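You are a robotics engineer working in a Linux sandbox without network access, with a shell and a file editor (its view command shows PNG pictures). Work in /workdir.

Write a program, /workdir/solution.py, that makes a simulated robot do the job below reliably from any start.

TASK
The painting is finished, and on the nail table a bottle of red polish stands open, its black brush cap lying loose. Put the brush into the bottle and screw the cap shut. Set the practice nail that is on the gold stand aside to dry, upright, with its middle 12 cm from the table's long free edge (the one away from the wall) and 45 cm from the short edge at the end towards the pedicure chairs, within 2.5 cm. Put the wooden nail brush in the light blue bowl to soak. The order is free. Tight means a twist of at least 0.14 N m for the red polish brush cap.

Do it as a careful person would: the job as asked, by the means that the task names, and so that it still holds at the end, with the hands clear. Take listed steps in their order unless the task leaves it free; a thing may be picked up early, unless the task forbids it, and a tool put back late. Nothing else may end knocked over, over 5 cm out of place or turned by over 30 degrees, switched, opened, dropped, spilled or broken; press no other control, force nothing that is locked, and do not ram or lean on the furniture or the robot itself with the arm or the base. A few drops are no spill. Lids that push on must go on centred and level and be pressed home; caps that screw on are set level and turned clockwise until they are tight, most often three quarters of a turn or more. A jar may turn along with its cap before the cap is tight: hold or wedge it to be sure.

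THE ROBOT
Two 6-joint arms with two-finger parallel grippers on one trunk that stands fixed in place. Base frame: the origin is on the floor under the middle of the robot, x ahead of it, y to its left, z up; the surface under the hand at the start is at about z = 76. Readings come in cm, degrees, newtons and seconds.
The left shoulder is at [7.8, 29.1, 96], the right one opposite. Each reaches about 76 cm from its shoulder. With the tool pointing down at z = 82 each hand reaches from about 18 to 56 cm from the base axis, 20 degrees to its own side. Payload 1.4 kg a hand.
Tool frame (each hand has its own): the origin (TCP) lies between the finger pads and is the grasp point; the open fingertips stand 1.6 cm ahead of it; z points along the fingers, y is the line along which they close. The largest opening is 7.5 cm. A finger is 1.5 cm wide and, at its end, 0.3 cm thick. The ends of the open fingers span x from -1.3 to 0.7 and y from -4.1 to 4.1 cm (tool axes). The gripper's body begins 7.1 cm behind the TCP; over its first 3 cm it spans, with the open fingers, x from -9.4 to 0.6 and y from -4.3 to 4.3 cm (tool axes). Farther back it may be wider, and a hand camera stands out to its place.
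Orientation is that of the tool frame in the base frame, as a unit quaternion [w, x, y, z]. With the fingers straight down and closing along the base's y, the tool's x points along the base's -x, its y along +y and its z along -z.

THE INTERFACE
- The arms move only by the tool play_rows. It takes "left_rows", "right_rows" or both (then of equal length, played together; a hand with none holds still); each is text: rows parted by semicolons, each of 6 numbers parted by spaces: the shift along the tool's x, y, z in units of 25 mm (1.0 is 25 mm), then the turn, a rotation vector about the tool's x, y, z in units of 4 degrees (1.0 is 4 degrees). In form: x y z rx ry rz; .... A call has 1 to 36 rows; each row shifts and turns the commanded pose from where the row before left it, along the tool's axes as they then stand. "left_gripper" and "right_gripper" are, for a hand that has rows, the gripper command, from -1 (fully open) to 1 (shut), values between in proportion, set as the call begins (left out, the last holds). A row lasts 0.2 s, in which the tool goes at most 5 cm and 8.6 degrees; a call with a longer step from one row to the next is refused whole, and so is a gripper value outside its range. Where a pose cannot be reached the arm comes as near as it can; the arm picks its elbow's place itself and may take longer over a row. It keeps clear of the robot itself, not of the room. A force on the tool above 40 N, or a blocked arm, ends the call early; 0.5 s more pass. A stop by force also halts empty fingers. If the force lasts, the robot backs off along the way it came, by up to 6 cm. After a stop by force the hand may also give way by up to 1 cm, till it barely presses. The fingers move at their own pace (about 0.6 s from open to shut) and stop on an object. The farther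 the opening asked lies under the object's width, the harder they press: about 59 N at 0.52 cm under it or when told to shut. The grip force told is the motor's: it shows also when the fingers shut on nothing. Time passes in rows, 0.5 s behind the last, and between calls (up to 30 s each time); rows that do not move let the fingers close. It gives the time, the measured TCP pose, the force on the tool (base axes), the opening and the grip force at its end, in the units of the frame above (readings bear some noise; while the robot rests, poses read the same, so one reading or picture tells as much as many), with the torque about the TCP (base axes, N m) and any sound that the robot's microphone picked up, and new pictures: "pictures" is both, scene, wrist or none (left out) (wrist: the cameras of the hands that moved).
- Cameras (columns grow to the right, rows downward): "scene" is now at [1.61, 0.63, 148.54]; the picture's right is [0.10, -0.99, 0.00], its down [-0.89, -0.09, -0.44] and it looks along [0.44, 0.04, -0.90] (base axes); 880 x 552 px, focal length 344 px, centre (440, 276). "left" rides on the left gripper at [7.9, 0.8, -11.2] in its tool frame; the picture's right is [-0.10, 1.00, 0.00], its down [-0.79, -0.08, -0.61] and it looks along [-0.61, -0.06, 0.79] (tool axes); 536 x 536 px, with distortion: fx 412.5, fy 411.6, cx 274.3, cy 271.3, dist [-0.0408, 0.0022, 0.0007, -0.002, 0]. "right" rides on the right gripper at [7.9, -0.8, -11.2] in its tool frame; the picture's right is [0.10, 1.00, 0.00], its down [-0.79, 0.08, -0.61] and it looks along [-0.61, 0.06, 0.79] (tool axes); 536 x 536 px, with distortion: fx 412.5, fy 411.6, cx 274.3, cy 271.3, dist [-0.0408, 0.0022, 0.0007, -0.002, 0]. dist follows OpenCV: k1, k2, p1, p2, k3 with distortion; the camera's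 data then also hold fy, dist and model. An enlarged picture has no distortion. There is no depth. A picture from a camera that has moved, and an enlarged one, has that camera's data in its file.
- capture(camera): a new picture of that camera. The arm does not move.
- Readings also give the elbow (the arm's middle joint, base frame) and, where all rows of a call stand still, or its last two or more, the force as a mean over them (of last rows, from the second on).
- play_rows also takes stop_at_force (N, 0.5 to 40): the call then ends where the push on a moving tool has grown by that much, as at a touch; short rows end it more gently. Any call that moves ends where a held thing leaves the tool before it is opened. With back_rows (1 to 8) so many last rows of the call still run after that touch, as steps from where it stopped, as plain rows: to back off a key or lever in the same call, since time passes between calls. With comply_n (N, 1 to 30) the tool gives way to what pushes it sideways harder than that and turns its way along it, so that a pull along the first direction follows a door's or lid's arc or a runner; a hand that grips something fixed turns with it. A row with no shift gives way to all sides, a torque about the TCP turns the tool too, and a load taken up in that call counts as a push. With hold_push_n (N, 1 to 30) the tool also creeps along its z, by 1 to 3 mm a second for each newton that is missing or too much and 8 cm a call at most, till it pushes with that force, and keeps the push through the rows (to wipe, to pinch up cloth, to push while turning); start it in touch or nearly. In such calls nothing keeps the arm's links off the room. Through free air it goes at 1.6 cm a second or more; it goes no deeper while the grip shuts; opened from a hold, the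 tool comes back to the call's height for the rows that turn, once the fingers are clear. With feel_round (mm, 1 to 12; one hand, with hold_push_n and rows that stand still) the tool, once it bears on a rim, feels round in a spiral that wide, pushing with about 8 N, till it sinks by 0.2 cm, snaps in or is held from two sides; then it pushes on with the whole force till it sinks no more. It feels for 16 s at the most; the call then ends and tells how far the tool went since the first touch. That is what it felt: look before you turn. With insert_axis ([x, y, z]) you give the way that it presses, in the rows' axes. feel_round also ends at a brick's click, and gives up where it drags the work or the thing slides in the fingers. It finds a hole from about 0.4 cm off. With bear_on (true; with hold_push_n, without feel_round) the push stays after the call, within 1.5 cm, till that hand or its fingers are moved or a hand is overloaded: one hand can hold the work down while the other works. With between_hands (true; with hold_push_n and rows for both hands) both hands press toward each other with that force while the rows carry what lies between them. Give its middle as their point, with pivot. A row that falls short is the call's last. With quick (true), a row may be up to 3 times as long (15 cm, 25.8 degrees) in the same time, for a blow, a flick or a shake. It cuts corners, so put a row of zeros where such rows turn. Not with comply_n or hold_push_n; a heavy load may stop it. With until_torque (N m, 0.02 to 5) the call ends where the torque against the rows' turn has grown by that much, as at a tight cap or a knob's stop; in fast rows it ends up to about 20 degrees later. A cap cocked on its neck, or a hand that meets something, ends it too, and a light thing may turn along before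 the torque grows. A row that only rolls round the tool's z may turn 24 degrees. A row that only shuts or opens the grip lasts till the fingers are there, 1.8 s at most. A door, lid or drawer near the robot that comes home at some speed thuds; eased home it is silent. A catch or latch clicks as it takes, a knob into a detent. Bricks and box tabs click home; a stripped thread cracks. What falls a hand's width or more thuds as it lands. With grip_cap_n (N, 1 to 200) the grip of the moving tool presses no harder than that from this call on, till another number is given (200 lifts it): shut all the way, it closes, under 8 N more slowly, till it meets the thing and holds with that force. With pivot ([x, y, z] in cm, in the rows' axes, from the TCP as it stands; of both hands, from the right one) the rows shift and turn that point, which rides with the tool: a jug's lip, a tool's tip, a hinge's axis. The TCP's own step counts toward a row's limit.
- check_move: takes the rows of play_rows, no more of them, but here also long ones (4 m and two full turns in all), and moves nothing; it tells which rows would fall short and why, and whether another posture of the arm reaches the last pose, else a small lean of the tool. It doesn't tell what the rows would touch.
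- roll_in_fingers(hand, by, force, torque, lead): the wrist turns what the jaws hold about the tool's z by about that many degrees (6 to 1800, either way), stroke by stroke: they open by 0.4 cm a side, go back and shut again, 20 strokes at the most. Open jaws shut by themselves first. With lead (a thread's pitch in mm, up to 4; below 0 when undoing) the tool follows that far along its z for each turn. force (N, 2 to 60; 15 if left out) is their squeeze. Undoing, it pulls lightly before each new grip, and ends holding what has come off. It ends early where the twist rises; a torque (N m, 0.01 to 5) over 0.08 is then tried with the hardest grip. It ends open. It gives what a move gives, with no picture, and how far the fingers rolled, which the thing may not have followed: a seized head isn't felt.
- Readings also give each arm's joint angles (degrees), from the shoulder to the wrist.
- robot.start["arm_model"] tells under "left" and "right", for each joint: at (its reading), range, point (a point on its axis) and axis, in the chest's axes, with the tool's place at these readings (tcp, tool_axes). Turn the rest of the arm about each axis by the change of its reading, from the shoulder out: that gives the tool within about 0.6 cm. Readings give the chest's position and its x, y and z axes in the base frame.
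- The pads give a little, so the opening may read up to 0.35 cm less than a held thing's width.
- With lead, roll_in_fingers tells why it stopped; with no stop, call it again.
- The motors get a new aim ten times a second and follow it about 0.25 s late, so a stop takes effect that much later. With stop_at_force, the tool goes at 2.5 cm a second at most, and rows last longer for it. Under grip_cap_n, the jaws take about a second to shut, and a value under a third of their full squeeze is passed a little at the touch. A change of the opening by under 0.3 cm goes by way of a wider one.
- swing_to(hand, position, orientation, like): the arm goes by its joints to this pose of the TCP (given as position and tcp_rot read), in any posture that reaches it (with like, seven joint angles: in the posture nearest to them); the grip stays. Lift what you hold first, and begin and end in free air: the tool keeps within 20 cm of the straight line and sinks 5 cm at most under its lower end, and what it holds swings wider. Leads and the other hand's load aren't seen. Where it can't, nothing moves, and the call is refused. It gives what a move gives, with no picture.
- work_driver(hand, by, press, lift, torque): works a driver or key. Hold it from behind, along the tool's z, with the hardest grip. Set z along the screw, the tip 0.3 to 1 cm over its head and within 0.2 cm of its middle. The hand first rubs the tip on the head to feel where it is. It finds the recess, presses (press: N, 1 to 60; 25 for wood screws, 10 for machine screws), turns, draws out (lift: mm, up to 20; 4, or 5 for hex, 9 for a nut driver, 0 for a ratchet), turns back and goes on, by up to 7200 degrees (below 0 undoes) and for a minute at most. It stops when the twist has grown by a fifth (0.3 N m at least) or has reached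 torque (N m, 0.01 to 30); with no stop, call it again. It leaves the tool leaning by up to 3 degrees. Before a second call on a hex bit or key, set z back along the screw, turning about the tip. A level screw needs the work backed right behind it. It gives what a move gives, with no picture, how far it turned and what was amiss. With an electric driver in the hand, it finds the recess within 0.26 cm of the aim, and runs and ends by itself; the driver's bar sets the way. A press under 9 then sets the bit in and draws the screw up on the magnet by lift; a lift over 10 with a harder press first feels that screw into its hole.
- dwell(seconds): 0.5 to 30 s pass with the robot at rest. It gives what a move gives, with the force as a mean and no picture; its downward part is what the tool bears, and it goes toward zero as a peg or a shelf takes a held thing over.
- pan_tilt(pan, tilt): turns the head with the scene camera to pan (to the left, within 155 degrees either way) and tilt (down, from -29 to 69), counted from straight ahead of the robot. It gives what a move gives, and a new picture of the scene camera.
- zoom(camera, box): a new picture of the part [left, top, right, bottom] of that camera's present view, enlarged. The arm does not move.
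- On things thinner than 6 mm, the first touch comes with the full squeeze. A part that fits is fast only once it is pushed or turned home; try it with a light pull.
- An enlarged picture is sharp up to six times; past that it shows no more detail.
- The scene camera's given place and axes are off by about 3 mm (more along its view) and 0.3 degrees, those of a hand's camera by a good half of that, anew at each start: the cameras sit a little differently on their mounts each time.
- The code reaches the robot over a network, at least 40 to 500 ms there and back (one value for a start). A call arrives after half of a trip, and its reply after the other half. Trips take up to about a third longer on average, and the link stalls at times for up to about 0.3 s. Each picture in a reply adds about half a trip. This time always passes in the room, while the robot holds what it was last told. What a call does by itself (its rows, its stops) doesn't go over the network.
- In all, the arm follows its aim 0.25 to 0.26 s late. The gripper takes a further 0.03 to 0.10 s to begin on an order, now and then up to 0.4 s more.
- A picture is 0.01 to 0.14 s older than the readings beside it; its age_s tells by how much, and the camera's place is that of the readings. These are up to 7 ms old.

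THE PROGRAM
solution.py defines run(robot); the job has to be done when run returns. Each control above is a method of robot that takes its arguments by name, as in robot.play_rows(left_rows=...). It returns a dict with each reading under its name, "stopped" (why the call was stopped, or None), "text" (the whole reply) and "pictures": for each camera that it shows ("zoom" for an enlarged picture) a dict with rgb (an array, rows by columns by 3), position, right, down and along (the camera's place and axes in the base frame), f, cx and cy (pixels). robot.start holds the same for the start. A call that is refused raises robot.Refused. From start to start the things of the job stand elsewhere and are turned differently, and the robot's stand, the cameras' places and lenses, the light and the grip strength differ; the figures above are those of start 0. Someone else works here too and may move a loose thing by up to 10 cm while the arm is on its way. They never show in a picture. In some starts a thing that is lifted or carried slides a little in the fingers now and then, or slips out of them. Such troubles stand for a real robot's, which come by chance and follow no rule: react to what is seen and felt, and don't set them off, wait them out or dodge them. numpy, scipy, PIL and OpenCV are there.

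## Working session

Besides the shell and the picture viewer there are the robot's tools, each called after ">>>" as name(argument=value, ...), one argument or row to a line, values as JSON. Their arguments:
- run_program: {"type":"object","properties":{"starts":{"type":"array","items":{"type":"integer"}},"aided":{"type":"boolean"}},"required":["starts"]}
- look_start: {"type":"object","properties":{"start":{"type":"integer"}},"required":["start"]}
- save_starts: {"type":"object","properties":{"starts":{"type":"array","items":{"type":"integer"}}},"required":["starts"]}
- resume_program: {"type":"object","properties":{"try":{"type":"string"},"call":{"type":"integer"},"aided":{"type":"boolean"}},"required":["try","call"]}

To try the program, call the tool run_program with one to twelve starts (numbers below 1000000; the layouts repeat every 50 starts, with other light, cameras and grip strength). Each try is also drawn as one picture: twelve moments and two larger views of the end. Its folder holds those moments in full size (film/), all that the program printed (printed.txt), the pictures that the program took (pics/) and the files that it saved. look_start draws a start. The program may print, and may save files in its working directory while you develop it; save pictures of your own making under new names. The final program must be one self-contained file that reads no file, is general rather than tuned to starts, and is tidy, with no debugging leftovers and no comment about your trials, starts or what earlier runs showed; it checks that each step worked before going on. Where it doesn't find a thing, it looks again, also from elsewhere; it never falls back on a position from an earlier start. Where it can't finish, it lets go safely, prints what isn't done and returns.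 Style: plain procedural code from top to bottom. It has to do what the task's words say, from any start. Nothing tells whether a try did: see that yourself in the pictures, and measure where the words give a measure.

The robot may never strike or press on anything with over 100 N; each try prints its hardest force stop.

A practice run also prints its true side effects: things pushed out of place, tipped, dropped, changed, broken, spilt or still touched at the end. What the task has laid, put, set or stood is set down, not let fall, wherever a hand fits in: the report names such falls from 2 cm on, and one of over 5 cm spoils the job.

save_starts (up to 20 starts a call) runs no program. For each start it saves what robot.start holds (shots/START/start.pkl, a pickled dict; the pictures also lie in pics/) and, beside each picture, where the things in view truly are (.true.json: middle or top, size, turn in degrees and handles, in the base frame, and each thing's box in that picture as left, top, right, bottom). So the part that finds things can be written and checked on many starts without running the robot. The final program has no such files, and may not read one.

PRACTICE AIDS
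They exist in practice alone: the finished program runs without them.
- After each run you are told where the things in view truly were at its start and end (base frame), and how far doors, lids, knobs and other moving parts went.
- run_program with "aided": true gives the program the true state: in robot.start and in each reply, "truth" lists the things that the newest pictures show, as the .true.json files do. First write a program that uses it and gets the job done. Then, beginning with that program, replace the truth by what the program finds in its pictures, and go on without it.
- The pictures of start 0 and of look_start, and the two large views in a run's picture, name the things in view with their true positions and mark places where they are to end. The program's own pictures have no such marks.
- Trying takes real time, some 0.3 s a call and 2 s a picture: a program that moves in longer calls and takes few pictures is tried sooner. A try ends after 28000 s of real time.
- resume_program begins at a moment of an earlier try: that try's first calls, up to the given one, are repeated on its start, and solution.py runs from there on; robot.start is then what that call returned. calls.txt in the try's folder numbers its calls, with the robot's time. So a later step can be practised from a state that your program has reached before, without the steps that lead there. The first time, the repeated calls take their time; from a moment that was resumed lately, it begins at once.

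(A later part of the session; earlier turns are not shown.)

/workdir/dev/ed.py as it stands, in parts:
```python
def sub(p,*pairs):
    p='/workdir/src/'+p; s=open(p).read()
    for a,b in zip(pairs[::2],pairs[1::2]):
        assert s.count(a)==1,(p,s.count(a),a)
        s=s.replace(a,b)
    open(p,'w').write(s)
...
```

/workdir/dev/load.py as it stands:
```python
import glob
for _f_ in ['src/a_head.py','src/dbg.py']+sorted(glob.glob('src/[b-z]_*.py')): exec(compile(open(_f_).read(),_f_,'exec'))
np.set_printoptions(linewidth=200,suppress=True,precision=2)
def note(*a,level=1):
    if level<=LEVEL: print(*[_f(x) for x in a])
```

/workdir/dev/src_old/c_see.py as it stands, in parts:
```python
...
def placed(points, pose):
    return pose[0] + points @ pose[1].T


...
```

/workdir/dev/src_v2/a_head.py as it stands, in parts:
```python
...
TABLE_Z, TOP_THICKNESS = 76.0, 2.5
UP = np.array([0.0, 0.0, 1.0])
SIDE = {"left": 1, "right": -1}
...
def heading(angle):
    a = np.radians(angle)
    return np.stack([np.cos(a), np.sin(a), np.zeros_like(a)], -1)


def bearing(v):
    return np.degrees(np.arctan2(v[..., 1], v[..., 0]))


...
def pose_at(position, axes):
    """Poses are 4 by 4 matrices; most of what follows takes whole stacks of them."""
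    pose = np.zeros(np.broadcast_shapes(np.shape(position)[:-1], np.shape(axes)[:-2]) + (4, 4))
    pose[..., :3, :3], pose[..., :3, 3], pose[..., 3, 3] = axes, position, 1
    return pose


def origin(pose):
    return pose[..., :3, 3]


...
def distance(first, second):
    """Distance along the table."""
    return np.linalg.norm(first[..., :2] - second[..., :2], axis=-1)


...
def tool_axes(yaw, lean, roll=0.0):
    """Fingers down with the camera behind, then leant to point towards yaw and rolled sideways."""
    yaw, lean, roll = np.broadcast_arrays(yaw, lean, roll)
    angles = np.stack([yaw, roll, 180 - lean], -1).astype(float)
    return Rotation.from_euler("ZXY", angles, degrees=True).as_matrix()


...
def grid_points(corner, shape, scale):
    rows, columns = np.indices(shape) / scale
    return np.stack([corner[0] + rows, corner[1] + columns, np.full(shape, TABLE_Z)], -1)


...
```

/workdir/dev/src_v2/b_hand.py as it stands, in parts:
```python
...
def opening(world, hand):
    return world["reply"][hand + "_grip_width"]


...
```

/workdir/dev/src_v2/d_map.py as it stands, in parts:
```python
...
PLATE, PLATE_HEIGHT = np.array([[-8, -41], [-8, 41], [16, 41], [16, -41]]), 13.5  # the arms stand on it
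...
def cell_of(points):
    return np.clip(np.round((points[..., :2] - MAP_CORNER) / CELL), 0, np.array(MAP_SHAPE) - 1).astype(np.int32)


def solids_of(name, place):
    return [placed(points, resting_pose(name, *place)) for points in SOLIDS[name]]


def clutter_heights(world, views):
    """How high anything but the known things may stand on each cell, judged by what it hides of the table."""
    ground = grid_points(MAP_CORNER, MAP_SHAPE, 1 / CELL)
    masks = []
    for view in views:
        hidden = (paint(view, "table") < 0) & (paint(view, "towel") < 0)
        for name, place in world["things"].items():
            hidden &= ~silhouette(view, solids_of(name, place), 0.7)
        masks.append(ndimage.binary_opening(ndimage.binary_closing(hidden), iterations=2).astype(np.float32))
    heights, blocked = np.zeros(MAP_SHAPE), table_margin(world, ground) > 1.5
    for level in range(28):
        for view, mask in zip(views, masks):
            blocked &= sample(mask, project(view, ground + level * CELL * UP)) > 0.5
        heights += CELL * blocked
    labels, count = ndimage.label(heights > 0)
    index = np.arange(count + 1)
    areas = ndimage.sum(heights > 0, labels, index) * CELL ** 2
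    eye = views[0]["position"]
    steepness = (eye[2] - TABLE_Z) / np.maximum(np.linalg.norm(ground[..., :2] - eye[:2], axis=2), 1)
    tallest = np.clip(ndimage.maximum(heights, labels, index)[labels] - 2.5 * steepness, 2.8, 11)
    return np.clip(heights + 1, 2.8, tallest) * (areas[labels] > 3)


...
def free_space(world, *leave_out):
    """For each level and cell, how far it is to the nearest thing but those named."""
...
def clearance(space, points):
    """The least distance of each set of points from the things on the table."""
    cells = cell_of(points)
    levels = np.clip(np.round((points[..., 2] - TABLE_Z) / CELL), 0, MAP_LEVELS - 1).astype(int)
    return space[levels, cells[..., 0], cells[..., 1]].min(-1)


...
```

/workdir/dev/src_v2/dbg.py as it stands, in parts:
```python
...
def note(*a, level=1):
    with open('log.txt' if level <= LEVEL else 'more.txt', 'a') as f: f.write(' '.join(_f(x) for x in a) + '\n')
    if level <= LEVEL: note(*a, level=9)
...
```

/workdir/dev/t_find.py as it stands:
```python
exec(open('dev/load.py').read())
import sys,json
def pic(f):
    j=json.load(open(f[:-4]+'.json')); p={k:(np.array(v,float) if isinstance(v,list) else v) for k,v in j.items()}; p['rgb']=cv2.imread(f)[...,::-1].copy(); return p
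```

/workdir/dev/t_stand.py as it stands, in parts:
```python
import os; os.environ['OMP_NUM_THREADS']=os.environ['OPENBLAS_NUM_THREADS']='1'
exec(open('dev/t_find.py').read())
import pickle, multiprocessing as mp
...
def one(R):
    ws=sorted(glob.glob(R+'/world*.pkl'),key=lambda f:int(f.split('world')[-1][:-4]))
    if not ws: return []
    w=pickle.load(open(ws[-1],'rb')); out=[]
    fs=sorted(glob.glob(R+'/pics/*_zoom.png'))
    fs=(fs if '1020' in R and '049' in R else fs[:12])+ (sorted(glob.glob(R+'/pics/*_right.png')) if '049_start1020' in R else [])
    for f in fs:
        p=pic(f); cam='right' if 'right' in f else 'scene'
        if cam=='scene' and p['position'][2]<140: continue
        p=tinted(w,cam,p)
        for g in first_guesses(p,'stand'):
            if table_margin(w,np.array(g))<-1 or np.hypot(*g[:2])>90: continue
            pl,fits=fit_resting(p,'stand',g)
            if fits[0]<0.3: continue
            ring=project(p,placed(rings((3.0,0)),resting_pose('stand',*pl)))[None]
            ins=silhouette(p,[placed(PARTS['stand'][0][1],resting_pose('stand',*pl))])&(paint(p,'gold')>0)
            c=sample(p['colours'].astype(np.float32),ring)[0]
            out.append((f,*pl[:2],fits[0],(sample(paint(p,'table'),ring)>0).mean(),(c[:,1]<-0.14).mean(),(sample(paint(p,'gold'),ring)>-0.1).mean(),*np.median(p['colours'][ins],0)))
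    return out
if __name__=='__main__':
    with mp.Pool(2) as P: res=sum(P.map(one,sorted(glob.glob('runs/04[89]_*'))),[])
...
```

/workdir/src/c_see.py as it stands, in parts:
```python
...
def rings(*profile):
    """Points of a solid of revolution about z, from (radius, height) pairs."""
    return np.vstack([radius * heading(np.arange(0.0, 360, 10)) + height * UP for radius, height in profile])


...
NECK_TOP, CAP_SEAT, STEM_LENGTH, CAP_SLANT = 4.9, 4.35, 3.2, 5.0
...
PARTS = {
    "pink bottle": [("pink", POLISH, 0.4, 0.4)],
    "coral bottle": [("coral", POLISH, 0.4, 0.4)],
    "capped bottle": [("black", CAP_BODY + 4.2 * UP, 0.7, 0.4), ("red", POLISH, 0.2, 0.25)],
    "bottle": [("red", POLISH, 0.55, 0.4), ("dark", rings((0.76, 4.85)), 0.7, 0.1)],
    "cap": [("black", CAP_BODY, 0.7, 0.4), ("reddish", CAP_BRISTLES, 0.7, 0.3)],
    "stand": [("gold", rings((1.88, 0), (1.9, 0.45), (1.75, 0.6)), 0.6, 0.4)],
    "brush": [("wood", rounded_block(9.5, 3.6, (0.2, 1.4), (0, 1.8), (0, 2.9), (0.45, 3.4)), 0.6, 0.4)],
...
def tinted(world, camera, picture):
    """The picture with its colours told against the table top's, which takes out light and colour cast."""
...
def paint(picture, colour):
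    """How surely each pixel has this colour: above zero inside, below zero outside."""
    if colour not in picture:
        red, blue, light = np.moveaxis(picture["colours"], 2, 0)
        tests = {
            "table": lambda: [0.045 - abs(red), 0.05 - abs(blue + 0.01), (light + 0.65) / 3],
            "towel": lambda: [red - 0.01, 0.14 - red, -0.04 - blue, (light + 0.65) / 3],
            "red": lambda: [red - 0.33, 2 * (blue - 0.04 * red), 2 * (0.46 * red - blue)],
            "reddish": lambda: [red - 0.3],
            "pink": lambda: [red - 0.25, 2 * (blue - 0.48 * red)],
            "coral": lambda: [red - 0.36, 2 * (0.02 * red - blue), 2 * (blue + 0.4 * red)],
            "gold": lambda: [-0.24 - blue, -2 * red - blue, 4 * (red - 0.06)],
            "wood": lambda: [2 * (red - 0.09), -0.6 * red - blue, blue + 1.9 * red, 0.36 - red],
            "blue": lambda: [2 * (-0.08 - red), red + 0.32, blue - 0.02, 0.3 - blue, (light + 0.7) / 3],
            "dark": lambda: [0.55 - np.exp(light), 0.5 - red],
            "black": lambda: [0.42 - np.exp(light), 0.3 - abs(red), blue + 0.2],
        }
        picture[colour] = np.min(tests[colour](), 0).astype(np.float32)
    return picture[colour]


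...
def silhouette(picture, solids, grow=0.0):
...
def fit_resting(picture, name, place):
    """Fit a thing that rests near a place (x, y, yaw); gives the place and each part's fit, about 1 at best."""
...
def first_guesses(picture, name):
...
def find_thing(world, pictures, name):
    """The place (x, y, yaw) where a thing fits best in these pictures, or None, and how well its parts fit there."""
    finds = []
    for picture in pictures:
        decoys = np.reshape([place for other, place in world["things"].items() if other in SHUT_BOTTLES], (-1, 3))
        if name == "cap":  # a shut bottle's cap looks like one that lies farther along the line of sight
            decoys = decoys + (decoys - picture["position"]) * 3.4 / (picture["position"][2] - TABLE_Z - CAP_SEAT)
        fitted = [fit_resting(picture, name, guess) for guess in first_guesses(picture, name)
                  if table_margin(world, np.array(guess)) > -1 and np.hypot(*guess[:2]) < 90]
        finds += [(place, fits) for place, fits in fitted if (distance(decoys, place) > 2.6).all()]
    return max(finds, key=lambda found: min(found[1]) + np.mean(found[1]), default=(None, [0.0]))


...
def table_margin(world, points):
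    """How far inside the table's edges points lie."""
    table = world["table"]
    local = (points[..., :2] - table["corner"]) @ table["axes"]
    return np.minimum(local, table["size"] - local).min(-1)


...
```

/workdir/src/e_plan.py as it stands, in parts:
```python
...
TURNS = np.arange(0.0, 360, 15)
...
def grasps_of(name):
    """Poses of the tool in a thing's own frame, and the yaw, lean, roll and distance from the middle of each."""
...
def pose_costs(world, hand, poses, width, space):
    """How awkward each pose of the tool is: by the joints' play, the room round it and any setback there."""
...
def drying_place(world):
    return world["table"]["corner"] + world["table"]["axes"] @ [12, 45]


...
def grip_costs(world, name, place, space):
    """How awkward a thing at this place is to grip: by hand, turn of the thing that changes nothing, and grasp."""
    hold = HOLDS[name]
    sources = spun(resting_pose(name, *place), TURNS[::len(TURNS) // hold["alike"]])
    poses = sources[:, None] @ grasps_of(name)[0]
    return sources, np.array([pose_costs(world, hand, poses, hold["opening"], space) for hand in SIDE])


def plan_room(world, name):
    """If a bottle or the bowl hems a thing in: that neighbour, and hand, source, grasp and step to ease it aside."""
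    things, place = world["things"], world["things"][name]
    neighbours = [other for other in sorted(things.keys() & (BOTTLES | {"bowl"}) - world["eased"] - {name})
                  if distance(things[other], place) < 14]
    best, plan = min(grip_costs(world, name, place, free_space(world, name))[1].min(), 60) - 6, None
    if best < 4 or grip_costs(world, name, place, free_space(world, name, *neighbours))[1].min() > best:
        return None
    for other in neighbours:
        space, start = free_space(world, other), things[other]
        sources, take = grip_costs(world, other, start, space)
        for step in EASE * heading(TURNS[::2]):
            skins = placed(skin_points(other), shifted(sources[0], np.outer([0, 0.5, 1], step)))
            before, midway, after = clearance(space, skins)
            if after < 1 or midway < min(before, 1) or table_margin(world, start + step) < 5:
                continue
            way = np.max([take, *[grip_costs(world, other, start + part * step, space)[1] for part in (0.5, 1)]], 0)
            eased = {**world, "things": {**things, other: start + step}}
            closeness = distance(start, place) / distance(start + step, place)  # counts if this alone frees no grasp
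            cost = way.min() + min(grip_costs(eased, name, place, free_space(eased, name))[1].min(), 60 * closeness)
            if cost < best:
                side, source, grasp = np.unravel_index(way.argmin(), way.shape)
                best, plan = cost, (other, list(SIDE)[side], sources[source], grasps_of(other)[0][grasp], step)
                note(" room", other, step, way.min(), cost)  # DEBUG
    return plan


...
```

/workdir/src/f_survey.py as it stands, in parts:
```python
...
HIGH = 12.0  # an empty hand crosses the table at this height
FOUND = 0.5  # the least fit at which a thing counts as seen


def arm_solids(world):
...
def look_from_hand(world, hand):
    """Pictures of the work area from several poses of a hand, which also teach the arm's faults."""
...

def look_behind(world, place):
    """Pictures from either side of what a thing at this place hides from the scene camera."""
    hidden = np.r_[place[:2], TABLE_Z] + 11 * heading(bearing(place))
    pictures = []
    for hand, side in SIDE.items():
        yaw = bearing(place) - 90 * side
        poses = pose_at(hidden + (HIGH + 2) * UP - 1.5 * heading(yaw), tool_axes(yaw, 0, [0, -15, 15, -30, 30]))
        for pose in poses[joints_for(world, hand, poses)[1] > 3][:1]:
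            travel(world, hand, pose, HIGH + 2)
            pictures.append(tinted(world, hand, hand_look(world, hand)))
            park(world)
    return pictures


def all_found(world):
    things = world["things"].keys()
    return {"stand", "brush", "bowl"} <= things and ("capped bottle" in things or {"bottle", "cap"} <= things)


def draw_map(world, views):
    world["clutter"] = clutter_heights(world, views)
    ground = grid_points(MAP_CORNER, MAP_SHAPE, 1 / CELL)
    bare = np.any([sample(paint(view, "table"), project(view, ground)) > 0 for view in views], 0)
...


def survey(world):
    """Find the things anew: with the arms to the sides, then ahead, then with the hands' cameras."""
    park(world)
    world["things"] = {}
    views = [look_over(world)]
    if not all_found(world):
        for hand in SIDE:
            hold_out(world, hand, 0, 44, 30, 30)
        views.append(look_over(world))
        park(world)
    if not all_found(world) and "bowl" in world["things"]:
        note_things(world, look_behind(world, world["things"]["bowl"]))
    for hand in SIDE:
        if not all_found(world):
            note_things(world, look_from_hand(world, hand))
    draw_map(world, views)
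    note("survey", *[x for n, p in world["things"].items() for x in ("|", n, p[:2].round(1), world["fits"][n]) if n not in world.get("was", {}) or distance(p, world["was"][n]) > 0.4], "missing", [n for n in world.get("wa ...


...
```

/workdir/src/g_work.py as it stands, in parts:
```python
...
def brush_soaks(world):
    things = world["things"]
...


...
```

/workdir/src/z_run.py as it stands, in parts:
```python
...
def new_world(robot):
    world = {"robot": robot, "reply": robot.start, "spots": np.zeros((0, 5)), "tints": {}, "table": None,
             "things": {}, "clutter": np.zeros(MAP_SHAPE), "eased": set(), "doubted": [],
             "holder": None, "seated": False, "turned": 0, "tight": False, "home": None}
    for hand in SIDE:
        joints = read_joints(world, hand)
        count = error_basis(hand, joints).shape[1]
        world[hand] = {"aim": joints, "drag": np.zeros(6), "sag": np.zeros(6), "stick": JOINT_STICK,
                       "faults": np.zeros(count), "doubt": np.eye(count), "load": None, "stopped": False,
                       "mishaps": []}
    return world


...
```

```bash
cd /workdir; cat > /tmp/a.py <<'E'
import os; os.environ['OMP_NUM_THREADS']=os.environ['OPENBLAS_NUM_THREADS']='1'
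exec(open('dev/t_find.py').read())
import pickle, multiprocessing as mp
cv2.setNumThreads(1)
LEVEL=0
VAR=[(0.24,0.06,0),(0.34,0.11,0.06),(0.35,0.12,0.06),(0.3,0.125,0.06),(0.36,0.13,0.08)]
def one(R):
    ws=[pickle.load(open(f,'rb')) for f in sorted(glob.glob(R+'/world*.pkl'),key=lambda f:int(f.split('world')[-1][:-4]))]
    w=ws[-1]; out=[]
    if '049_start1020' in R: ws=ws[:1]
    for f in sorted(glob.glob(R+'/pics/*_right.png')+glob.glob(R+'/pics/*_left.png'))+sorted(glob.glob(R+'/pics/*_zoom.png'))[:4]:
        if '/000_' in f: continue
        cam=f.split('_')[-1][:-4].replace('zoom','scene')
        if cam not in w['tints']: continue
        p=tinted(w,cam,pic(f)); red,blue,light=np.moveaxis(p['colours'],2,0)
        for v,(b,r,dr) in enumerate(VAR):
            p['gold']=np.min([-b-blue,-2*red-blue,4*(red-r)],0).astype(np.float32)
            PARTS['stand']=[("gold", rings((1.88-dr, 0), (1.9-dr, 0.45), (1.75-dr, 0.6)), 0.6, 0.4)]
            for g in first_guesses(p,'stand'):
                if table_margin(w,np.array(g))<-1 or np.hypot(*g[:2])>90 or distance(np.array(g),p['position'])>1.5*(p['position'][2]-76): continue
                pl,fits=fit_resting(p,'stand',g)
                true=any('stand' in x['things'] and distance(pl,x['things']['stand'])<7 for x in ws) or distance(pl,drying_place(w))<8
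                out.append((f,cam,v,true,fits[0],pl[0],pl[1]))
    return out
if __name__=='__main__':
    with mp.Pool(2) as P: res=sum(P.map(one,sorted(glob.glob('runs/04[689]_*'))),[])
    pickle.dump(res,open('/tmp/st.pkl','wb'))
    base={r[0]:r for r in res if r[2]==0 and r[3] and r[4]>0.8}
    for v in range(len(VAR)):
        for sc in (True,False):
            rows=[]
            for f,b in base.items():
                if (b[1]=='scene')!=sc: continue
                c=max([r for r in res if r[0]==f and r[2]==v and r[3]],key=lambda r:r[4],default=None)
                rows.append((c[4],np.hypot(c[5]-b[5],c[6]-b[6])) if c else (0,0))
            rows=np.array(rows); print(VAR[v],'scene' if sc else 'hand',len(rows),np.percentile(rows[:,0],[0,5,25,50]),np.percentile(rows[:,1],[50,95,100]))
            print('  false',[(r[0][5:].replace('/pics','').replace('start',''),float(round(r[4],2)),round(r[5]),round(r[6])) for r in sorted([r for r in res if r[2]==v and not r[3] and (r[1]=='scene')==sc],key=lambda r:-r[4])[:5]])
E
time python3 /tmp/a.py
```

```text
(0.24, 0.06, 0) scene 117 [0.86 0.91 1.12 1.17] [0. 0. 0.]
  false []
(0.24, 0.06, 0) hand 175 [0.81 0.83 0.96 1.17] [0. 0. 0.]
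  false [('048_1060/025_left.png', 0.7, 60, 42), ('048_1061/030_left.png', 0.62, 44, 53), ('049_1031/031_left.png', 0.55, 46, 52), ('048_1021/017_left.png', 0.47, 57, 34), ('048_1062/017_left.png', 0.44, 62, 34)]
(0.34, 0.11, 0.06) scene 117 [0.85 0.91 1.17 1.22] [0.03 0.03 0.04]
  false []
(0.34, 0.11, 0.06) hand 175 [0.65 0.83 0.98 1.11] [0.02 0.05 0.07]
  false [('049_1020/117_right.png', 0.39, 12, -50), ('048_1020/379_right.png', 0.13, 68, -21), ('048_1020/540_right.png', 0.07, 68, -22), ('049_1020/400_right.png', 0.07, 67, -21), ('049_1020/454_right.png', 0.04, 67, -22)]
(0.35, 0.12, 0.06) scene 117 [0.85 0.91 1.17 1.22] [0.02 0.03 0.03]
  false []
(0.35, 0.12, 0.06) hand 175 [0.65 0.8  0.95 1.09] [0.02 0.05 0.12]
  false [('049_1020/117_right.png', 0.39, 12, -50), ('048_1020/379_right.png', 0.08, 67, -21), ('049_1020/397_right.png', 0.04, 67, -20), ('048_1020/376_right.png', 0.03, 67, -21), ('049_1020/454_right.png', 0.02, 64, -19)]
(0.3, 0.125, 0.06) scene 117 [0.86 0.97 1.2  1.25] [0.04 0.04 0.05]
  false []
(0.3, 0.125, 0.06) hand 175 [0.73 0.85 0.99 1.2 ] [0.03 0.05 0.1 ]
  false [('049_1020/117_right.png', 0.39, 12, -50), ('048_1020/376_right.png', 0.02, 66, -19)]
(0.36, 0.13, 0.08) scene 117 [0.87 0.95 1.2  1.22] [0.04 0.05 0.05]
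  false []
(0.36, 0.13, 0.08) hand 175 [0.62 0.78 0.99 1.09] [0.03 0.06 0.12]
  false [('049_1020/117_right.png', 0.39, 12, -50)]
real	0m30.528s
user	0m54.407s
sys	0m0.657s
```

```bash
cd /workdir; cat dev/ed.py; cp -r src dev/src_v3; cat > /tmp/e.py <<'E'
exec(open('/workdir/dev/ed.py').read())
sub('c_see','[-0.24 - blue, -2 * red - blue, 4 * (red - 0.06)]','[-0.3 - blue, -2 * red - blue, 4 * (red - 0.125)]',
 'rings((1.88, 0), (1.9, 0.45), (1.75, 0.6)), 0.6, 0.4)','rings((1.82, 0), (1.84, 0.45), (1.7, 0.6)), 0.6, 0.4)',
'''        fitted = [fit_resting(picture, name, guess) for guess in first_guesses(picture, name)
                  if table_margin(world, np.array(guess)) > -1 and np.hypot(*guess[:2]) < 90]
''','''        fitted = [fit_resting(picture, name, guess) for guess in np.array(first_guesses(picture, name))
                  if table_margin(world, guess) > -1 and np.hypot(*guess[:2]) < 90
                  and distance(guess, eye) < 1.5 * (eye[2] - TABLE_Z)]
''',
'''    for picture in pictures:
        decoys''','''    for picture in pictures:
        eye = picture["position"]
        decoys''',
'decoys + (decoys - picture["position"]) * 3.4 / (picture["position"][2] - TABLE_Z - CAP_SEAT)','decoys + (decoys - eye) * 3.4 / (eye[2] - TABLE_Z - CAP_SEAT)')
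E
python3 /tmp/e.py; git diff --stat 2>/dev/null; diff -r src dev/src_v3
```

```text
def sub(p,*pairs):
    p='/workdir/src/'+p; s=open(p).read()
    for a,b in zip(pairs[::2],pairs[1::2]):
        assert s.count(a)==1,(p,s.count(a),a)
        s=s.replace(a,b)
    open(p,'w').write(s)
def fn(p,name,new):
    import re
    p='/workdir/src/'+p; s=open(p).read()
    m=re.search(r'^def %s\(.*?(?=\n\n\n|\Z)'%name,s,re.S|re.M); assert m,name
    s=s[:m.start()]+new.strip('\n')+s[m.end():] if new else s[:m.start()]+s[m.end()+3:]
    open(p,'w').write(s)Traceback (most recent call last):
  File "/tmp/e.py", line 2, in <module>
    sub('c_see','[-0.24 - blue, -2 * red - blue, 4 * (red - 0.06)]','[-0.3 - blue, -2 * red - blue, 4 * (red - 0.125)]',
    ~~~^^^^^^^^^^^^^^^^^^^^^^^^^^^^^^^^^^^^^^^^^^^^^^^^^^^^^^^^^^^^^^^^^^^^^^^^^^^^^^^^^^^^^^^^^^^^^^^^^^^^^^^^^^^^^^^^^
     'rings((1.88, 0), (1.9, 0.45), (1.75, 0.6)), 0.6, 0.4)','rings((1.82, 0), (1.84, 0.45), (1.7, 0.6)), 0.6, 0.4)',
     ^^^^^^^^^^^^^^^^^^^^^^^^^^^^^^^^^^^^^^^^^^^^^^^^^^^^^^^^^^^^^^^^^^^^^^^^^^^^^^^^^^^^^^^^^^^^^^^^^^^^^^^^^^^^^^^^
    ...<9 lines>...
            decoys''',
            ^^^^^^^^^^
    'decoys + (decoys - picture["position"]) * 3.4 / (picture["position"][2] - TABLE_Z - CAP_SEAT)','decoys + (decoys - eye) * 3.4 / (eye[2] - TABLE_Z - CAP_SEAT)')
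    ^^^^^^^^^^^^^^^^^^^^^^^^^^^^^^^^^^^^^^^^^^^^^^^^^^^^^^^^^^^^^^^^^^^^^^^^^^^^^^^^^^^^^^^^^^^^^^^^^^^^^^^^^^^^^^^^^^^^^^^^^^^^^^^^^^^^^^^^^^^^^^^^^^^^^^^^^^^^^^^^
  File "<string>", line 2, in sub
FileNotFoundError: [Errno 2] No such file or directory: '/workdir/src/c_see'
```

```bash
cd /workdir; sed -i "s/sub('c_see'/sub('c_see.py'/" /tmp/e.py; cat >> /tmp/e.py <<'E'
fn('f_survey.py','all_found','''
def missing(world):
    found = world["things"].keys()
    return {"stand", "brush", "bowl", *([] if "capped bottle" in found else ["bottle", "cap"])} - found


def search_round(world, middle, radius):
    """Look with the hands' cameras at all of the table round a place, or until a missing thing shows."""
    space, wanted = free_space(world), missing(world)
    points = grid_points(middle[:2] - radius, (11, 11), 5 / radius).reshape(-1, 3)
    points = points[distance(points, middle) < radius]
    axes = tool_axes(TURNS[::2].repeat(3), 0, [0, -25, 25] * 12)
    poses = pose_at(points[::3, None] + (HIGH + 4) * UP, axes).reshape(-1, 4, 4)
    costs = np.array([pose_costs(world, hand, poses, opening(world, hand), space) for hand in SIDE])
    eyes = placed(HAND_EYE, poses)
    lines = (points - eyes) @ poses[:, :3, :3]
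    shown = (abs(lines[..., :2] / lines[..., 2:] + [0.33, 0]) < [0.13, 0.35]).all(-1)  # ahead of the fingertips
    shown &= clearance(space, np.linspace(points, eyes, 25, axis=-2)) > 0.5
    worth = (1 + 20 * (distance(points, middle) < 0.5)) * (table_margin(world, points) > 1)
    while wanted and missing(world) == wanted:
        gains = shown @ worth - costs / 4
        side, best = np.unravel_index(gains.argmax(), gains.shape)
        if gains.max() < 0:
            return
        hand = list(SIDE)[side]
        travel(world, hand, poses[best], HIGH + 2)
        note(" search", hand, origin(poses[best]), bearing(-poses[best, :3, 0]), gains.max(), (worth > 0).sum())  # DEBUG
        note_things(world, [tinted(world, hand, hand_look(world, hand))])
        park(world)
        worth = worth * ~shown[best]
''')
fn('f_survey.py','look_behind','')
sub('f_survey.py','''    if not all_found(world):
        for hand in SIDE:
            hold_out''','''    if missing(world):
        for hand in SIDE:
            hold_out''',
'''    if not all_found(world) and "bowl" in world["things"]:
        note_things(world, look_behind(world, world["things"]["bowl"]))
    for hand in SIDE:
        if not all_found(world):
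            note_things(world, look_from_hand(world, hand))
''','''    for name, place in world["last seen"].items():
        if name in missing(world):
            search_round(world, place, 12)
    if missing(world) and "bowl" in things:
        search_round(world, things["bowl"] + 9 * heading(bearing(things["bowl"])), 6)
    for hand in SIDE:
        if missing(world):
            note_things(world, look_from_hand(world, hand))
    world["last seen"].update(things)
''',
'''    world["things"] = {}
    views =''','''    things = world["things"] = {}
    views =''',
'''"""Find the things anew: with the arms to the sides, then ahead, then with the hands' cameras."""''',
'''"""Find the things anew, with the arms to the sides and then ahead.

    For what is still missing, the hands look round where it last was, behind the bowl, and all over."""''',
'''FOUND = 0.5  # the least fit at which a thing counts as seen
''','''FOUND = 0.5  # the least fit at which a thing counts as seen
HAND_EYE = np.array([[7.9, 0, -11.2]])  # about where a hand's camera sits in the tool frame
''')
sub('z_run.py','''"things": {}, "clutter"''','''"things": {}, "last seen": {}, "clutter"''')
E
python3 /tmp/e.py; grep -n all_found src/* dev/*.py | head; cat > /tmp/a.py <<'E'
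exec(open('dev/t_find.py').read())
import pickle,time
def travel(*a): pass
def park(*a): pass
def note_things(*a): pass
def tinted(*a): pass
def hand_look(*a): pass
w=pickle.load(open('runs/049_start1020/world195.pkl','rb')); del w['things']['stand']
t=time.time(); search_round(w,np.array([21.9,-47.2,0]),12); print(time.time()-t)
search_round(w,np.array([24.9,-39.2,0]),12)
for R in ('runs/046_start1044',):
    w=pickle.load(open(sorted(glob.glob(R+'/world*.pkl'),key=lambda f:int(f.split('world')[-1][:-4]))[0],'rb')); print(w['things']['bowl'],w['things'].pop('cap'))
    b=w['things']['bowl']; search_round(w,b+9*heading(bearing(b)),6)
    print(); search_round(w,np.array([62,-10,0]),12)
E
python3 /tmp/a.py
```

```text
dev/final_v1.py:1145:def all_found(world):
dev/final_v1.py:1162:    if not all_found(world):
dev/final_v1.py:1168:        if not all_found(world):
dev/final_v2.py:1145:def all_found(world):
dev/final_v2.py:1162:    if not all_found(world):
dev/final_v2.py:1168:        if not all_found(world):
 search right [26.7 -37.6 92.] -30.00 49.39 71
 search right [26.7 -37.6 92.] 0.00 12.58 41
 search right [21.9 -37.6 92.] -30.00 7.44 28
 search right [17.1 -52. 92.] -150.00 4.54 20
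0.2946171760559082
 search right [24.9 -29.6 92.] 0.00 47.48 72
 search right [24.9 -29.6 92.] -30.00 12.18 44
 search right [34.5 -39.2 92.] -0.00 11.48 31
 search right [22.5 -29.6 92.] 0.00 2.47 19
[ 34.29 -10.06   3.09] [ 41.29  -5.48 109.15]
 search right [41.72 -16.19 92.] 120.00 69.52 73
 search right [45.32 -8.99 92.] 120.00 11.30 23
 search left [38.12 -8.99 92.] 30.00 1.60 11

 search right [54.8 -14.8 92.] 120.00 47.48 71
 search right [62. -19.6 92.] 120.00 14.25 43
 search right [52.4 -7.6 92.] 120.00 10.59 28
 search right [52.4 -14.8 92.] -60.00 2.60 17
 search right [57.2 -19.6 92.] 90.00 0.60 14
```

```bash
cd /workdir; cat dev/mk.sh; cat dev/e_capon.py; cat > dev/e_last.py <<'E'
_nw = new_world
def new_world(robot):
    w = _nw(robot); w["last seen"]["stand"] = np.array([21.9, -47.2, 0]); return w
E
dev/mk.sh dev/e_last.py; tail -5 solution.py
```

```text
#!/bin/bash
# mk.sh [experiment.py] : all sources + debug helpers (+ an experiment's run)
cd /workdir; cat src/a_head.py src/dbg.py $(ls src/[b-z]_*.py) "$@" > solution.py; python3 -m py_compile solution.py


def plan_screwing(world):
    note("END", truth_of(world, "scene", "bottle", "cap"))
    raise SystemExit
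_run = run
def run(robot):
    global MOST_SETBACKS
    MOST_SETBACKS = 1
    for k in list(JOBS)[1:]: del JOBS[k]
    try: _run(robot)
    except SystemExit: print('cap on')
                world[hand]["mishaps"].append(true_pose(world, hand))
    note("END", truth_of(world, "scene", "bottle", "cap"))  # DEBUG
    print("Not done: %s." % "; ".join(undone) if undone else "All three jobs are done.")_nw = new_world
def new_world(robot):
    w = _nw(robot); w["last seen"]["stand"] = np.array([21.9, -47.2, 0]); return w  File "solution.py", line 1811
    print("Not done: %s." % "; ".join(undone) if undone else "All three jobs are done.")_nw = new_world
                                                                                        ^^^
SyntaxError: invalid syntax
```

```bash
cd /workdir; echo >> src/z_run.py; dev/mk.sh dev/e_last.py; tail -4 solution.py
```

```text
    print("Not done: %s." % "; ".join(undone) if undone else "All three jobs are done.")
_nw = new_world
def new_world(robot):
    w = _nw(robot); w["last seen"]["stand"] = np.array([21.9, -47.2, 0]); return w
```

>>> resume_program(
  try="049_start1020",
  call=64,
)

```text
start 1020: the program ran to its end; ended at 1107 s after 564 calls; force stops 0; side effects: none; picture: runs/050_start1020/film.png
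truly, at the start (base frame, cm): red polish middle [40.7, -24.2, 78.4], turned -141.0 degrees; nail table top [41.0, -51.6, 76.0], turned -45.0 degrees; nail brush middle [57.5, -20.6, 77.7], turned 83.0 degrees; soak bowl middle [5.8, -50.2, 78.8], turned -149.0 degrees; pink polish brush cap middle [42.4, -42.4, 80.2], turned -135.0 degrees; pink polish middle [42.4, -42.4, 78.4], turned -135.0 degrees; red polish brush cap middle [24.9, -39.2, 77.1], turned -45.0 degrees; coral polish brush cap middle [41.7, -51.6, 80.2], turned -115.0 degrees; coral polish middle [41.7, -51.6, 78.4], turned -115.0 degrees; white buffer block middle [54.4, -58.7, 77.2], turned -20.0 degrees; nail lamp middle [70.7, -42.4, 80.8], turned -45.0 degrees; practice nail on the black stand middle [21.1, -65.0, 77.3], turned -45.0 degrees; practice nail on the blue stand middle [30.4, -71.4, 77.3], turned -45.0 degrees
truly, at the end (base frame, cm): red polish middle [41.3, -23.9, 78.4], turned -147.0 degrees; nail table top [41.0, -51.6, 76.0], turned -45.0 degrees; nail brush middle [5.8, -50.1, 79.3], turned -9.0 degrees; soak bowl middle [5.8, -50.2, 78.8], turned -149.0 degrees
truly, parts that move: sanitiser spray trigger turns from 0 (shut) to 20 (open) degrees: -0 at the start, -0 to -0 on the way, -0 at the end; nail lamp key slides from 0 (shut) to 2 (open) mm: -0 at the start, -0 to -0 on the way, -0 at the end; massage lotion pump slides from 0 (shut) to 13 (open) mm: -0 at the start, -0 to -0 on the way, -0 at the end
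The cap is tight after 375 degrees, at 0.58 N m.
Setback in putting the nail brush in the bowl: the right arm stopped short (stopped in row 9 (right hand): the held thing left the tool).
Setback in putting the nail brush in the bowl: the right arm stopped short (out of reach).
Setback in setting the practice nail aside: neither hand can get at the stand.
Setback in setting the practice nail aside: neither hand can get at the stand.
Setback in setting the practice nail aside: neither hand can get at the stand.
Setback in setting the practice nail aside: neither hand can get at the stand.
Setback in setting the practice nail aside: neither hand can get at the stand.
Setback in setting the practice nail aside: neither hand can get at the stand.
Setback in setting the practice nail aside: neither hand can get at the stand.
Setback in setting the practice nail aside: neither hand can get at the stand.
Setback in setting the practice nail aside: neither hand can get at the stand.
Setback in setting the practice nail aside: neither hand can get at the stand.
Not done: setting the practice nail aside.
```

```bash
cd /workdir; grep -v "^look" runs/050_start1020/log.txt | cut -c1-260 | sed -n '1,6p;30,75p'; ls runs/050_start1020/pics | grep right.png | tail -5
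```

```text
 search right [24.3 -37.6 92.] -30.00 49.51 71
 search right [29.1 -42.4 92.] -30.00 19.53 41
 search right [14.7 -44.8 92.] 180.00 12.07 21
survey | pink bottle [41.8 -41.8] [1.37] | coral bottle [41.1 -50.9] [1.45] | bottle [40.4 -23.9] [1.16 1.32] | cap [30.3 -30.] [1.23 1.36] | brush [57.2 -20.3] [1.51] | bowl [5.6 -49.8] [1.] | stand [14.4 -45.3] [1.35] missing []
 direct cap right [180. -33. 0. 0.] 3.63
  again cap [0.07 -0.01 -0.62] [1.14 1.34]
STOP right stopped in row 9 (right hand): the held thing left the tool; the commanded pose is now the measured one [] [6.7 59.2 44.7 64.8 66.6 -57.9]
SETBACK 590.20 the right arm stopped short (stopped in row 9 (right hand): the held thing left the tool)
 search right [18.09 -50.71 92.] -120.00 32.54 71
survey | brush [57.1 -19.5] [1.09] missing []
 direct brush right [0. 38. 0. 0.] 7.57
  again brush [0.02 -0.03 0.42] [1.51]
 grip brush 3.55 [-0.17 0.04 -0.44] [-3.0, 0.3, 0.9]
  travel right 7.50 7.50
STOP right None ["right hand out of reach, approached as far as the arm can: row 4 (row 4: the arm would meet the robot's body; short by 1.0 cm and 0.0 degrees)"] [-103.7 -9.2 152.9 32.5 54.2 -80.3]
SETBACK 665.70 the right arm stopped short (out of reach)
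  travel right 2.00 6.80
 down [-0.16 0.09 0.11]
 search right [18.09 -50.73 92.] -120.00 32.54 71
survey | brush [28.1 -50.9] [1.67] missing []
plan stand inf inf [inf inf] [1.58 1.58]
SETBACK 720.80 neither hand can get at the stand
 search right [18.06 -50.73 92.] -120.00 33.54 72
survey missing []
plan stand inf inf [inf inf] [1.58 1.58]
SETBACK 752.00 neither hand can get at the stand
 search right [18.07 -50.74 92.] -120.00 33.54 72
survey missing []
 direct brush right [0. 15. 0. 0.] 5.77
  again brush [0.01 0.02 -0.09] [1.67]
 grip brush 3.55 [-0.15 0.05 -0.39] [-1.5, 1.3, 0.4]
  travel right 7.50 7.50
 down [-0.03 0.18 0.01]
 search right [18.07 -50.73 92.] -120.00 33.54 73
survey | brush [5.7 -50.9] [1.64] missing []
plan stand inf inf [inf inf] [1.58 1.58]
SETBACK 849.40 neither hand can get at the stand
 search right [18.07 -50.73 92.] 60.00 33.19 72
survey missing []
plan stand inf inf [inf inf] [1.58 1.58]
SETBACK 889.20 neither hand can get at the stand
 search right [18.25 -50.54 92.] -120.00 33.54 73
survey missing []
plan stand inf inf [inf inf] [1.58 1.58]
SETBACK 920.10 neither hand can get at the stand
 search right [18.06 -50.73 92.] -120.00 33.54 73
survey missing []
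plan stand inf inf [inf inf] [1.58 1.58]
SETBACK 951.20 neither hand can get at the stand
 search right [18.06 -50.73 92.] -120.00 32.54 72
survey missing []
plan stand inf inf [inf inf] [1.58 1.58]
592_right.png
610_right.png
628_right.png
646_right.png
664_right.png
```

```bash
cd /workdir; cat > /tmp/a.py <<'E'
exec(open('dev/t_find.py').read())
import pickle,time
R='runs/050_start1020'
w=pickle.load(open(sorted(glob.glob(R+'/world*.pkl'),key=lambda f:int(f.split('world')[-1][:-4]))[-1],'rb'))
T=w['things']; print(T)
for out in (['stand'],['stand','bowl'],['stand','bowl','brush']):
    s,c=grip_costs(w,'stand',T['stand'],free_space(w,*out)); print(out,c.min(),[(TURNS[i],grasps_of('stand')[1][j,1],c[1,i,j].round(1)) for i,j in np.argwhere(np.isfinite(c[1]))])
s,c=grip_costs(w,'bowl',T['bowl'],free_space(w,'bowl')); print(c.min())
cl=w['clutter']; i,j=cell_of(np.array([14.4,-45.3])); np.set_printoptions(precision=0)
print(cl[i-24:i+25:2,j-24:j+25:2].round().astype(int))
E
python3 /tmp/a.py | sed 's/np.float64//g'
```

```text
{'pink bottle': array([ 41.82, -41.8 ,  -3.68]), 'coral bottle': array([ 41.1 , -50.97,  -2.92]), 'capped bottle': array([ 40.92, -23.56,  -5.42]), 'brush': array([  5.67, -50.88, 169.92]), 'bowl': array([  5.57, -49.77,  -7.34]), 'stand': array([ 13.27, -45.93,  -2.33])}
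['stand'] inf []
['stand', 'bowl'] inf []
['stand', 'bowl', 'brush'] inf []
2.929595074347972
[[ 0  0  0  0  0  0  0  0  0  0  0  0  0  0  3  4  6  8  9  0  0  0  0  0  0]
 [ 0  0  0  0  0  0  0  0  0  0  0  0  0  0  3  4  6  8  9  9  0  0  0  0  0]
 [ 0  0  0  0  0  0  0  0  0  0  0  0  0  0  0  3  5  7  9  9  8  0  0  0  0]
 [ 0  0  0  0  0  0  0  0  0  0  0  0  0  0  0  3  5  7  9  9  8  8  0  0  0]
 [ 0  0  0  0  0  0  0  0  0  0  0  0  0  0  0  3  5  7  9  9  8  8  8  0  0]
 [ 0  0  0  0  0  0  0  0  0  0  0  0  0  0  3  4  6  8  9  9  8  8  8  8  0]
 [ 0  0  0  0  0  0  0  0  0  0  0  0  0  0  3  4  6  8  9  9  9  8  8  8  8]
 [ 0  0  0  0  0  0  0  0  0  0  0  0  0  0  3  6  8  9  9  9  9  8  8  8  8]
 [ 0  0  0  0  0  0  0  0  0  0  0  0  0  3  4  4  6  8  9  9  9  8  8  8  8]
 [ 0  0  0  0  0  0  0  0  0  0  0  0  0  0  3  3  4  6  8  9  9  8  8  8  8]
 [ 0  0  0  0  0  0  0  0  0  0  0  0  0  0  0  3  4  6  8  9  9  9  8  8  8]
 [ 0  0  0  0  0  0  0  0  0  0  0  0  0  0  0  3  4  6  9  9  9  9  8  8  8]
 [ 0  0  0  0  0  0  0  0  0  0  0  0  0  0  0  4  6  9  9  9  9  9  9  8  8]
 [ 0  0  0  0  0  0  0  0  0  0  0  0  0  0  4  9  9  9  9  9  9  9  9  8  8]
 [ 0  0  0  0  0  0  0  0  0  3  3  5  7  8 10  9  9  9  9  9  9  9  9  9  8]
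 [ 0  0  0  0  0  0  0  0  0  3  3  5  5  5  6  6  6  6  6  6  6  6  6  6  6]
 [ 0  0  0  0  0  0  0  0  0  0  0  0  3  0  3  3  3  0  3  3  0  3  3  3  0]
 [ 0  0  0  0  0  0  0  0  0  0  0  0  0  0  0  0  0  0  0  0  0  0  0  0  0]
 [ 0  0  0  0  0  0  0  0  0  0  0  0  0  0  0  0  0  0  0  0  0  0  0  0  0]
 [ 0  0  0  0  0  0  0  0  0  0  0  0  0  0  0  0  0  0  0  0  0  0  0  0  0]
 [ 0  0  0  0  0  0  0  0  0  0  0  0  0  0  0  0  0  0  0  0  0  0  0  0  0]
 [ 0  0  0  0  0  0  0  0  0  0  0  0  0  0  0  0  0  0  0  0  0  0  0  0  0]
 [ 3  0  0  0  0  0  0  0  0  0  0  0  0  0  0  0  0  0  0  0  0  0  0  0  0]
 [ 3  0  0  0  0  0  0  0  0  0  0  0  0  0  0  0  0  0  0  0  0  0  0  0  0]
 [ 3  0  0  0  0  0  0  0  0  0  0  0  0  0  0  0  0  0  0  0  0  0  0  0  0]]
```

View /workdir/runs/050_start1020/pics/664_right.png

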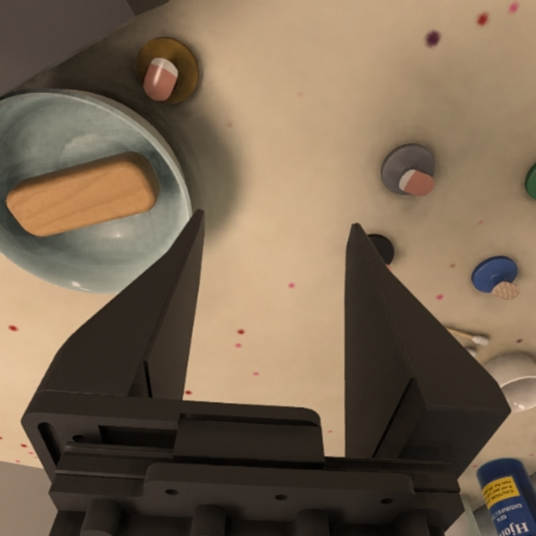

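```bash
cd /workdir; cat > /tmp/e.py <<'E'
exec(open('/workdir/dev/ed.py').read())
sub('d_map.py','''    masks = []
    for view in views:
        hidden = (paint(view, "table") < 0) & (paint(view, "towel") < 0)
        for name, place in world["things"].items():
            hidden &= ~silhouette(view, solids_of(name, place), 0.7)
''','''    known = [points for name, place in world["things"].items() for points in solids_of(name, place)]
    known.append(np.c_[PLATE, np.full(4, TABLE_Z + PLATE_HEIGHT)])
    masks = []
    for view in views:
        hidden = (paint(view, "table") < 0) & (paint(view, "towel") < 0) & ~silhouette(view, known, 0.7)
''')
E
python3 /tmp/e.py;  cat > /tmp/a.py <<'E'
exec(open('dev/t_find.py').read())
import pickle,time
R='runs/050_start1020'
w=pickle.load(open(sorted(glob.glob(R+'/world*.pkl'),key=lambda f:int(f.split('world')[-1][:-4]))[-1],'rb'))
T=w['things']
views=[tinted(w,'scene',pic(f)) for f in sorted(glob.glob(R+'/pics/*scene.png'))[-2:]]
for p in ([13.3,-45.9,0],[14.4,-45.3,0]):
  T['stand']=np.array(p); draw_map(w,views)
  for out in (['stand'],['stand','bowl'],['stand','bowl','brush']):
    s,c=grip_costs(w,'stand',T['stand'],free_space(w,*out)); print(out,c.min(),[(TURNS[i],grasps_of('stand')[1][j,1],c[1,i,j].round(1)) for i,j in np.argwhere(np.isfinite(c[1]))][:12])
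  print(plan_room(w,'stand'))
cl=w['clutter']; i,j=cell_of(np.array([14.4,-45.3])); np.set_printoptions(precision=0)
print(cl[i-12:i+15:2,j-24:j+25:2].round().astype(int))
E
python3 /tmp/a.py | sed 's/np.float64//g'
```

```text
['stand'] inf []
['stand', 'bowl'] 3.924027999242147 [((225.0), (-15.0), (4.8)), ((240.0), (-15.0), (7.5)), ((300.0), (-15.0), (4.8)), ((315.0), (-15.0), (3.9)), ((330.0), (-15.0), (4.8))]
['stand', 'bowl', 'brush'] 3.0870426495869956 [((210.0), (-15.0), (4.9)), ((225.0), (-15.0), (4.3)), ((240.0), (-15.0), (4.3)), ((255.0), (-15.0), (4.3)), ((270.0), (-15.0), (3.4)), ((285.0), (-15.0), (3.4)), ((300.0), (-15.0), (3.4)), ((315.0), (-15.0), (3.1)), ((330.0), (-15.0), (4.8))]
None
['stand'] inf []
['stand', 'bowl'] 3.41018017133077 [((225.0), (-15.0), (4.8)), ((240.0), (-15.0), (4.8)), ((285.0), (-15.0), (5.7)), ((300.0), (-15.0), (4.3)), ((315.0), (-15.0), (3.4)), ((330.0), (-15.0), (7.5))]
['stand', 'bowl', 'brush'] 3.41018017133077 [((225.0), (-15.0), (4.8)), ((240.0), (-15.0), (4.8)), ((255.0), (-15.0), (4.8)), ((270.0), (-15.0), (4.3)), ((285.0), (-15.0), (4.3)), ((300.0), (-15.0), (4.3)), ((315.0), (-15.0), (3.4)), ((330.0), (-15.0), (7.5))]
None
[[0 0 0 0 0 0 0 0 0 0 0 0 0 0 0 0 0 0 0 0 0 0 0 0 0]
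 [0 0 0 0 0 0 0 0 0 0 0 0 0 0 0 0 0 0 0 0 0 0 0 0 0]
 [0 0 0 0 0 0 0 0 0 0 0 0 0 0 0 0 0 0 0 0 0 0 0 0 0]
 [0 0 0 0 0 0 0 0 0 0 0 0 0 0 0 0 0 0 0 0 0 0 0 0 0]
 [0 0 0 0 0 0 0 0 0 0 0 0 0 0 0 0 0 0 0 0 0 0 0 0 0]
 [0 0 0 0 0 0 0 0 0 0 0 0 0 0 0 0 0 0 0 0 0 0 0 0 0]
 [0 0 0 0 0 0 0 0 0 0 0 0 0 0 0 0 0 0 0 0 0 0 0 0 0]
 [0 0 0 0 0 0 0 0 0 0 0 0 0 0 0 0 0 0 0 0 0 0 0 0 0]
 [0 0 0 0 0 0 0 0 0 0 0 0 0 0 0 0 0 0 0 0 0 0 0 0 0]
 [0 0 0 0 0 0 0 0 0 0 0 0 0 0 0 0 0 0 0 0 0 0 0 0 0]
 [0 0 0 0 0 0 0 0 0 0 0 0 0 0 0 0 0 0 0 0 0 0 0 0 0]
 [0 0 0 0 0 0 0 0 0 0 0 0 0 0 0 0 0 0 0 0 0 0 0 0 0]
 [0 0 0 0 0 0 0 0 0 0 0 0 0 0 0 0 0 0 0 0 0 0 0 0 0]
 [0 0 0 0 0 0 0 0 0 0 0 0 0 0 0 0 0 0 0 0 0 0 0 0 0]]
```

```bash
cd /workdir; cat > /tmp/e.py <<'E'
exec(open('/workdir/dev/ed.py').read())
sub('e_plan.py','''        space, start = free_space(world, other), things[other]
        sources, take = grip_costs(world, other, start, space)
''','''        start = things[other]
        sources, take = grip_costs(world, other, start, free_space(world, other))
        space = free_space(world, other, "brush" if other == "bowl" and brush_soaks(world) else None)
''')
E
python3 /tmp/e.py; python3 /tmp/a.py | sed 's/np.float64//g' | grep -A1 room | cut -c1-150;  cat > dev/e_last.py <<'E'
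_nw = new_world
def new_world(robot):
    w = _nw(robot); w["last seen"]["stand"] = np.array([21.9, -47.2, 0]); w.update(seated=True, tight=True); return w
MOST_SETBACKS = 3
E
dev/mk.sh dev/e_last.py
```

```text
 room bowl [-3.7 0. 0.] 2.93 6.85
('bowl', 'right', array([[ -0.92,  -0.38,   0.  ,   5.57],
--
 room bowl [-3.7 0. 0.] 2.93 6.34
('bowl', 'right', array([[ -0.92,  -0.38,   0.  ,   5.57],
```

>>> resume_program(
  try="050_start1020",
  call=564,
)

```text
start 1020: the program ran to its end; ended at 1729 s after 362 calls; force stops 0; side effects: none; picture: runs/051_start1020/film.png
truly, at the start (base frame, cm): red polish middle [40.7, -24.2, 78.4], turned -141.0 degrees; nail table top [41.0, -51.6, 76.0], turned -45.0 degrees; nail brush middle [57.5, -20.6, 77.7], turned 83.0 degrees; soak bowl middle [5.8, -50.2, 78.8], turned -149.0 degrees; pink polish brush cap middle [42.4, -42.4, 80.2], turned -135.0 degrees; pink polish middle [42.4, -42.4, 78.4], turned -135.0 degrees; red polish brush cap middle [24.9, -39.2, 77.1], turned -45.0 degrees; coral polish brush cap middle [41.7, -51.6, 80.2], turned -115.0 degrees; coral polish middle [41.7, -51.6, 78.4], turned -115.0 degrees; white buffer block middle [54.4, -58.7, 77.2], turned -20.0 degrees; nail lamp middle [70.7, -42.4, 80.8], turned -45.0 degrees; practice nail on the black stand middle [21.1, -65.0, 77.3], turned -45.0 degrees; practice nail on the blue stand middle [30.4, -71.4, 77.3], turned -45.0 degrees
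truly, at the end (base frame, cm): red polish middle [41.3, -24.0, 78.4], turned -147.0 degrees; nail table top [41.0, -51.6, 76.0], turned -45.0 degrees; nail brush middle [3.8, -50.2, 79.5], turned -176.0 degrees; soak bowl middle [4.3, -49.8, 78.8], turned -155.0 degrees
truly, parts that move: sanitiser spray trigger turns from 0 (shut) to 20 (open) degrees: -0 at the start, -0 to -0 on the way, -0 at the end; nail lamp key slides from 0 (shut) to 2 (open) mm: -0 at the start, -0 to -0 on the way, -0 at the end; massage lotion pump slides from 0 (shut) to 13 (open) mm: -0 at the start, -0 to -0 on the way, -0 at the end
Setback in putting the nail brush in the bowl: the brush is not where it was seen.
Setback in putting the nail brush in the bowl: the brush is not where it was seen.
Setback in setting the practice nail aside: the right arm stopped short (out of reach).
Setback in setting the practice nail aside: the right arm stopped short (out of reach).
Setback in putting the nail brush in the bowl: the brush is no longer where it was.
Setback in putting the nail brush in the bowl: the fingers do not get down round the brush.
Setback in setting the practice nail aside: neither hand can get at the stand.
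Setback in setting the practice nail aside: neither hand can get at the stand.
Not done: setting the practice nail aside.
```

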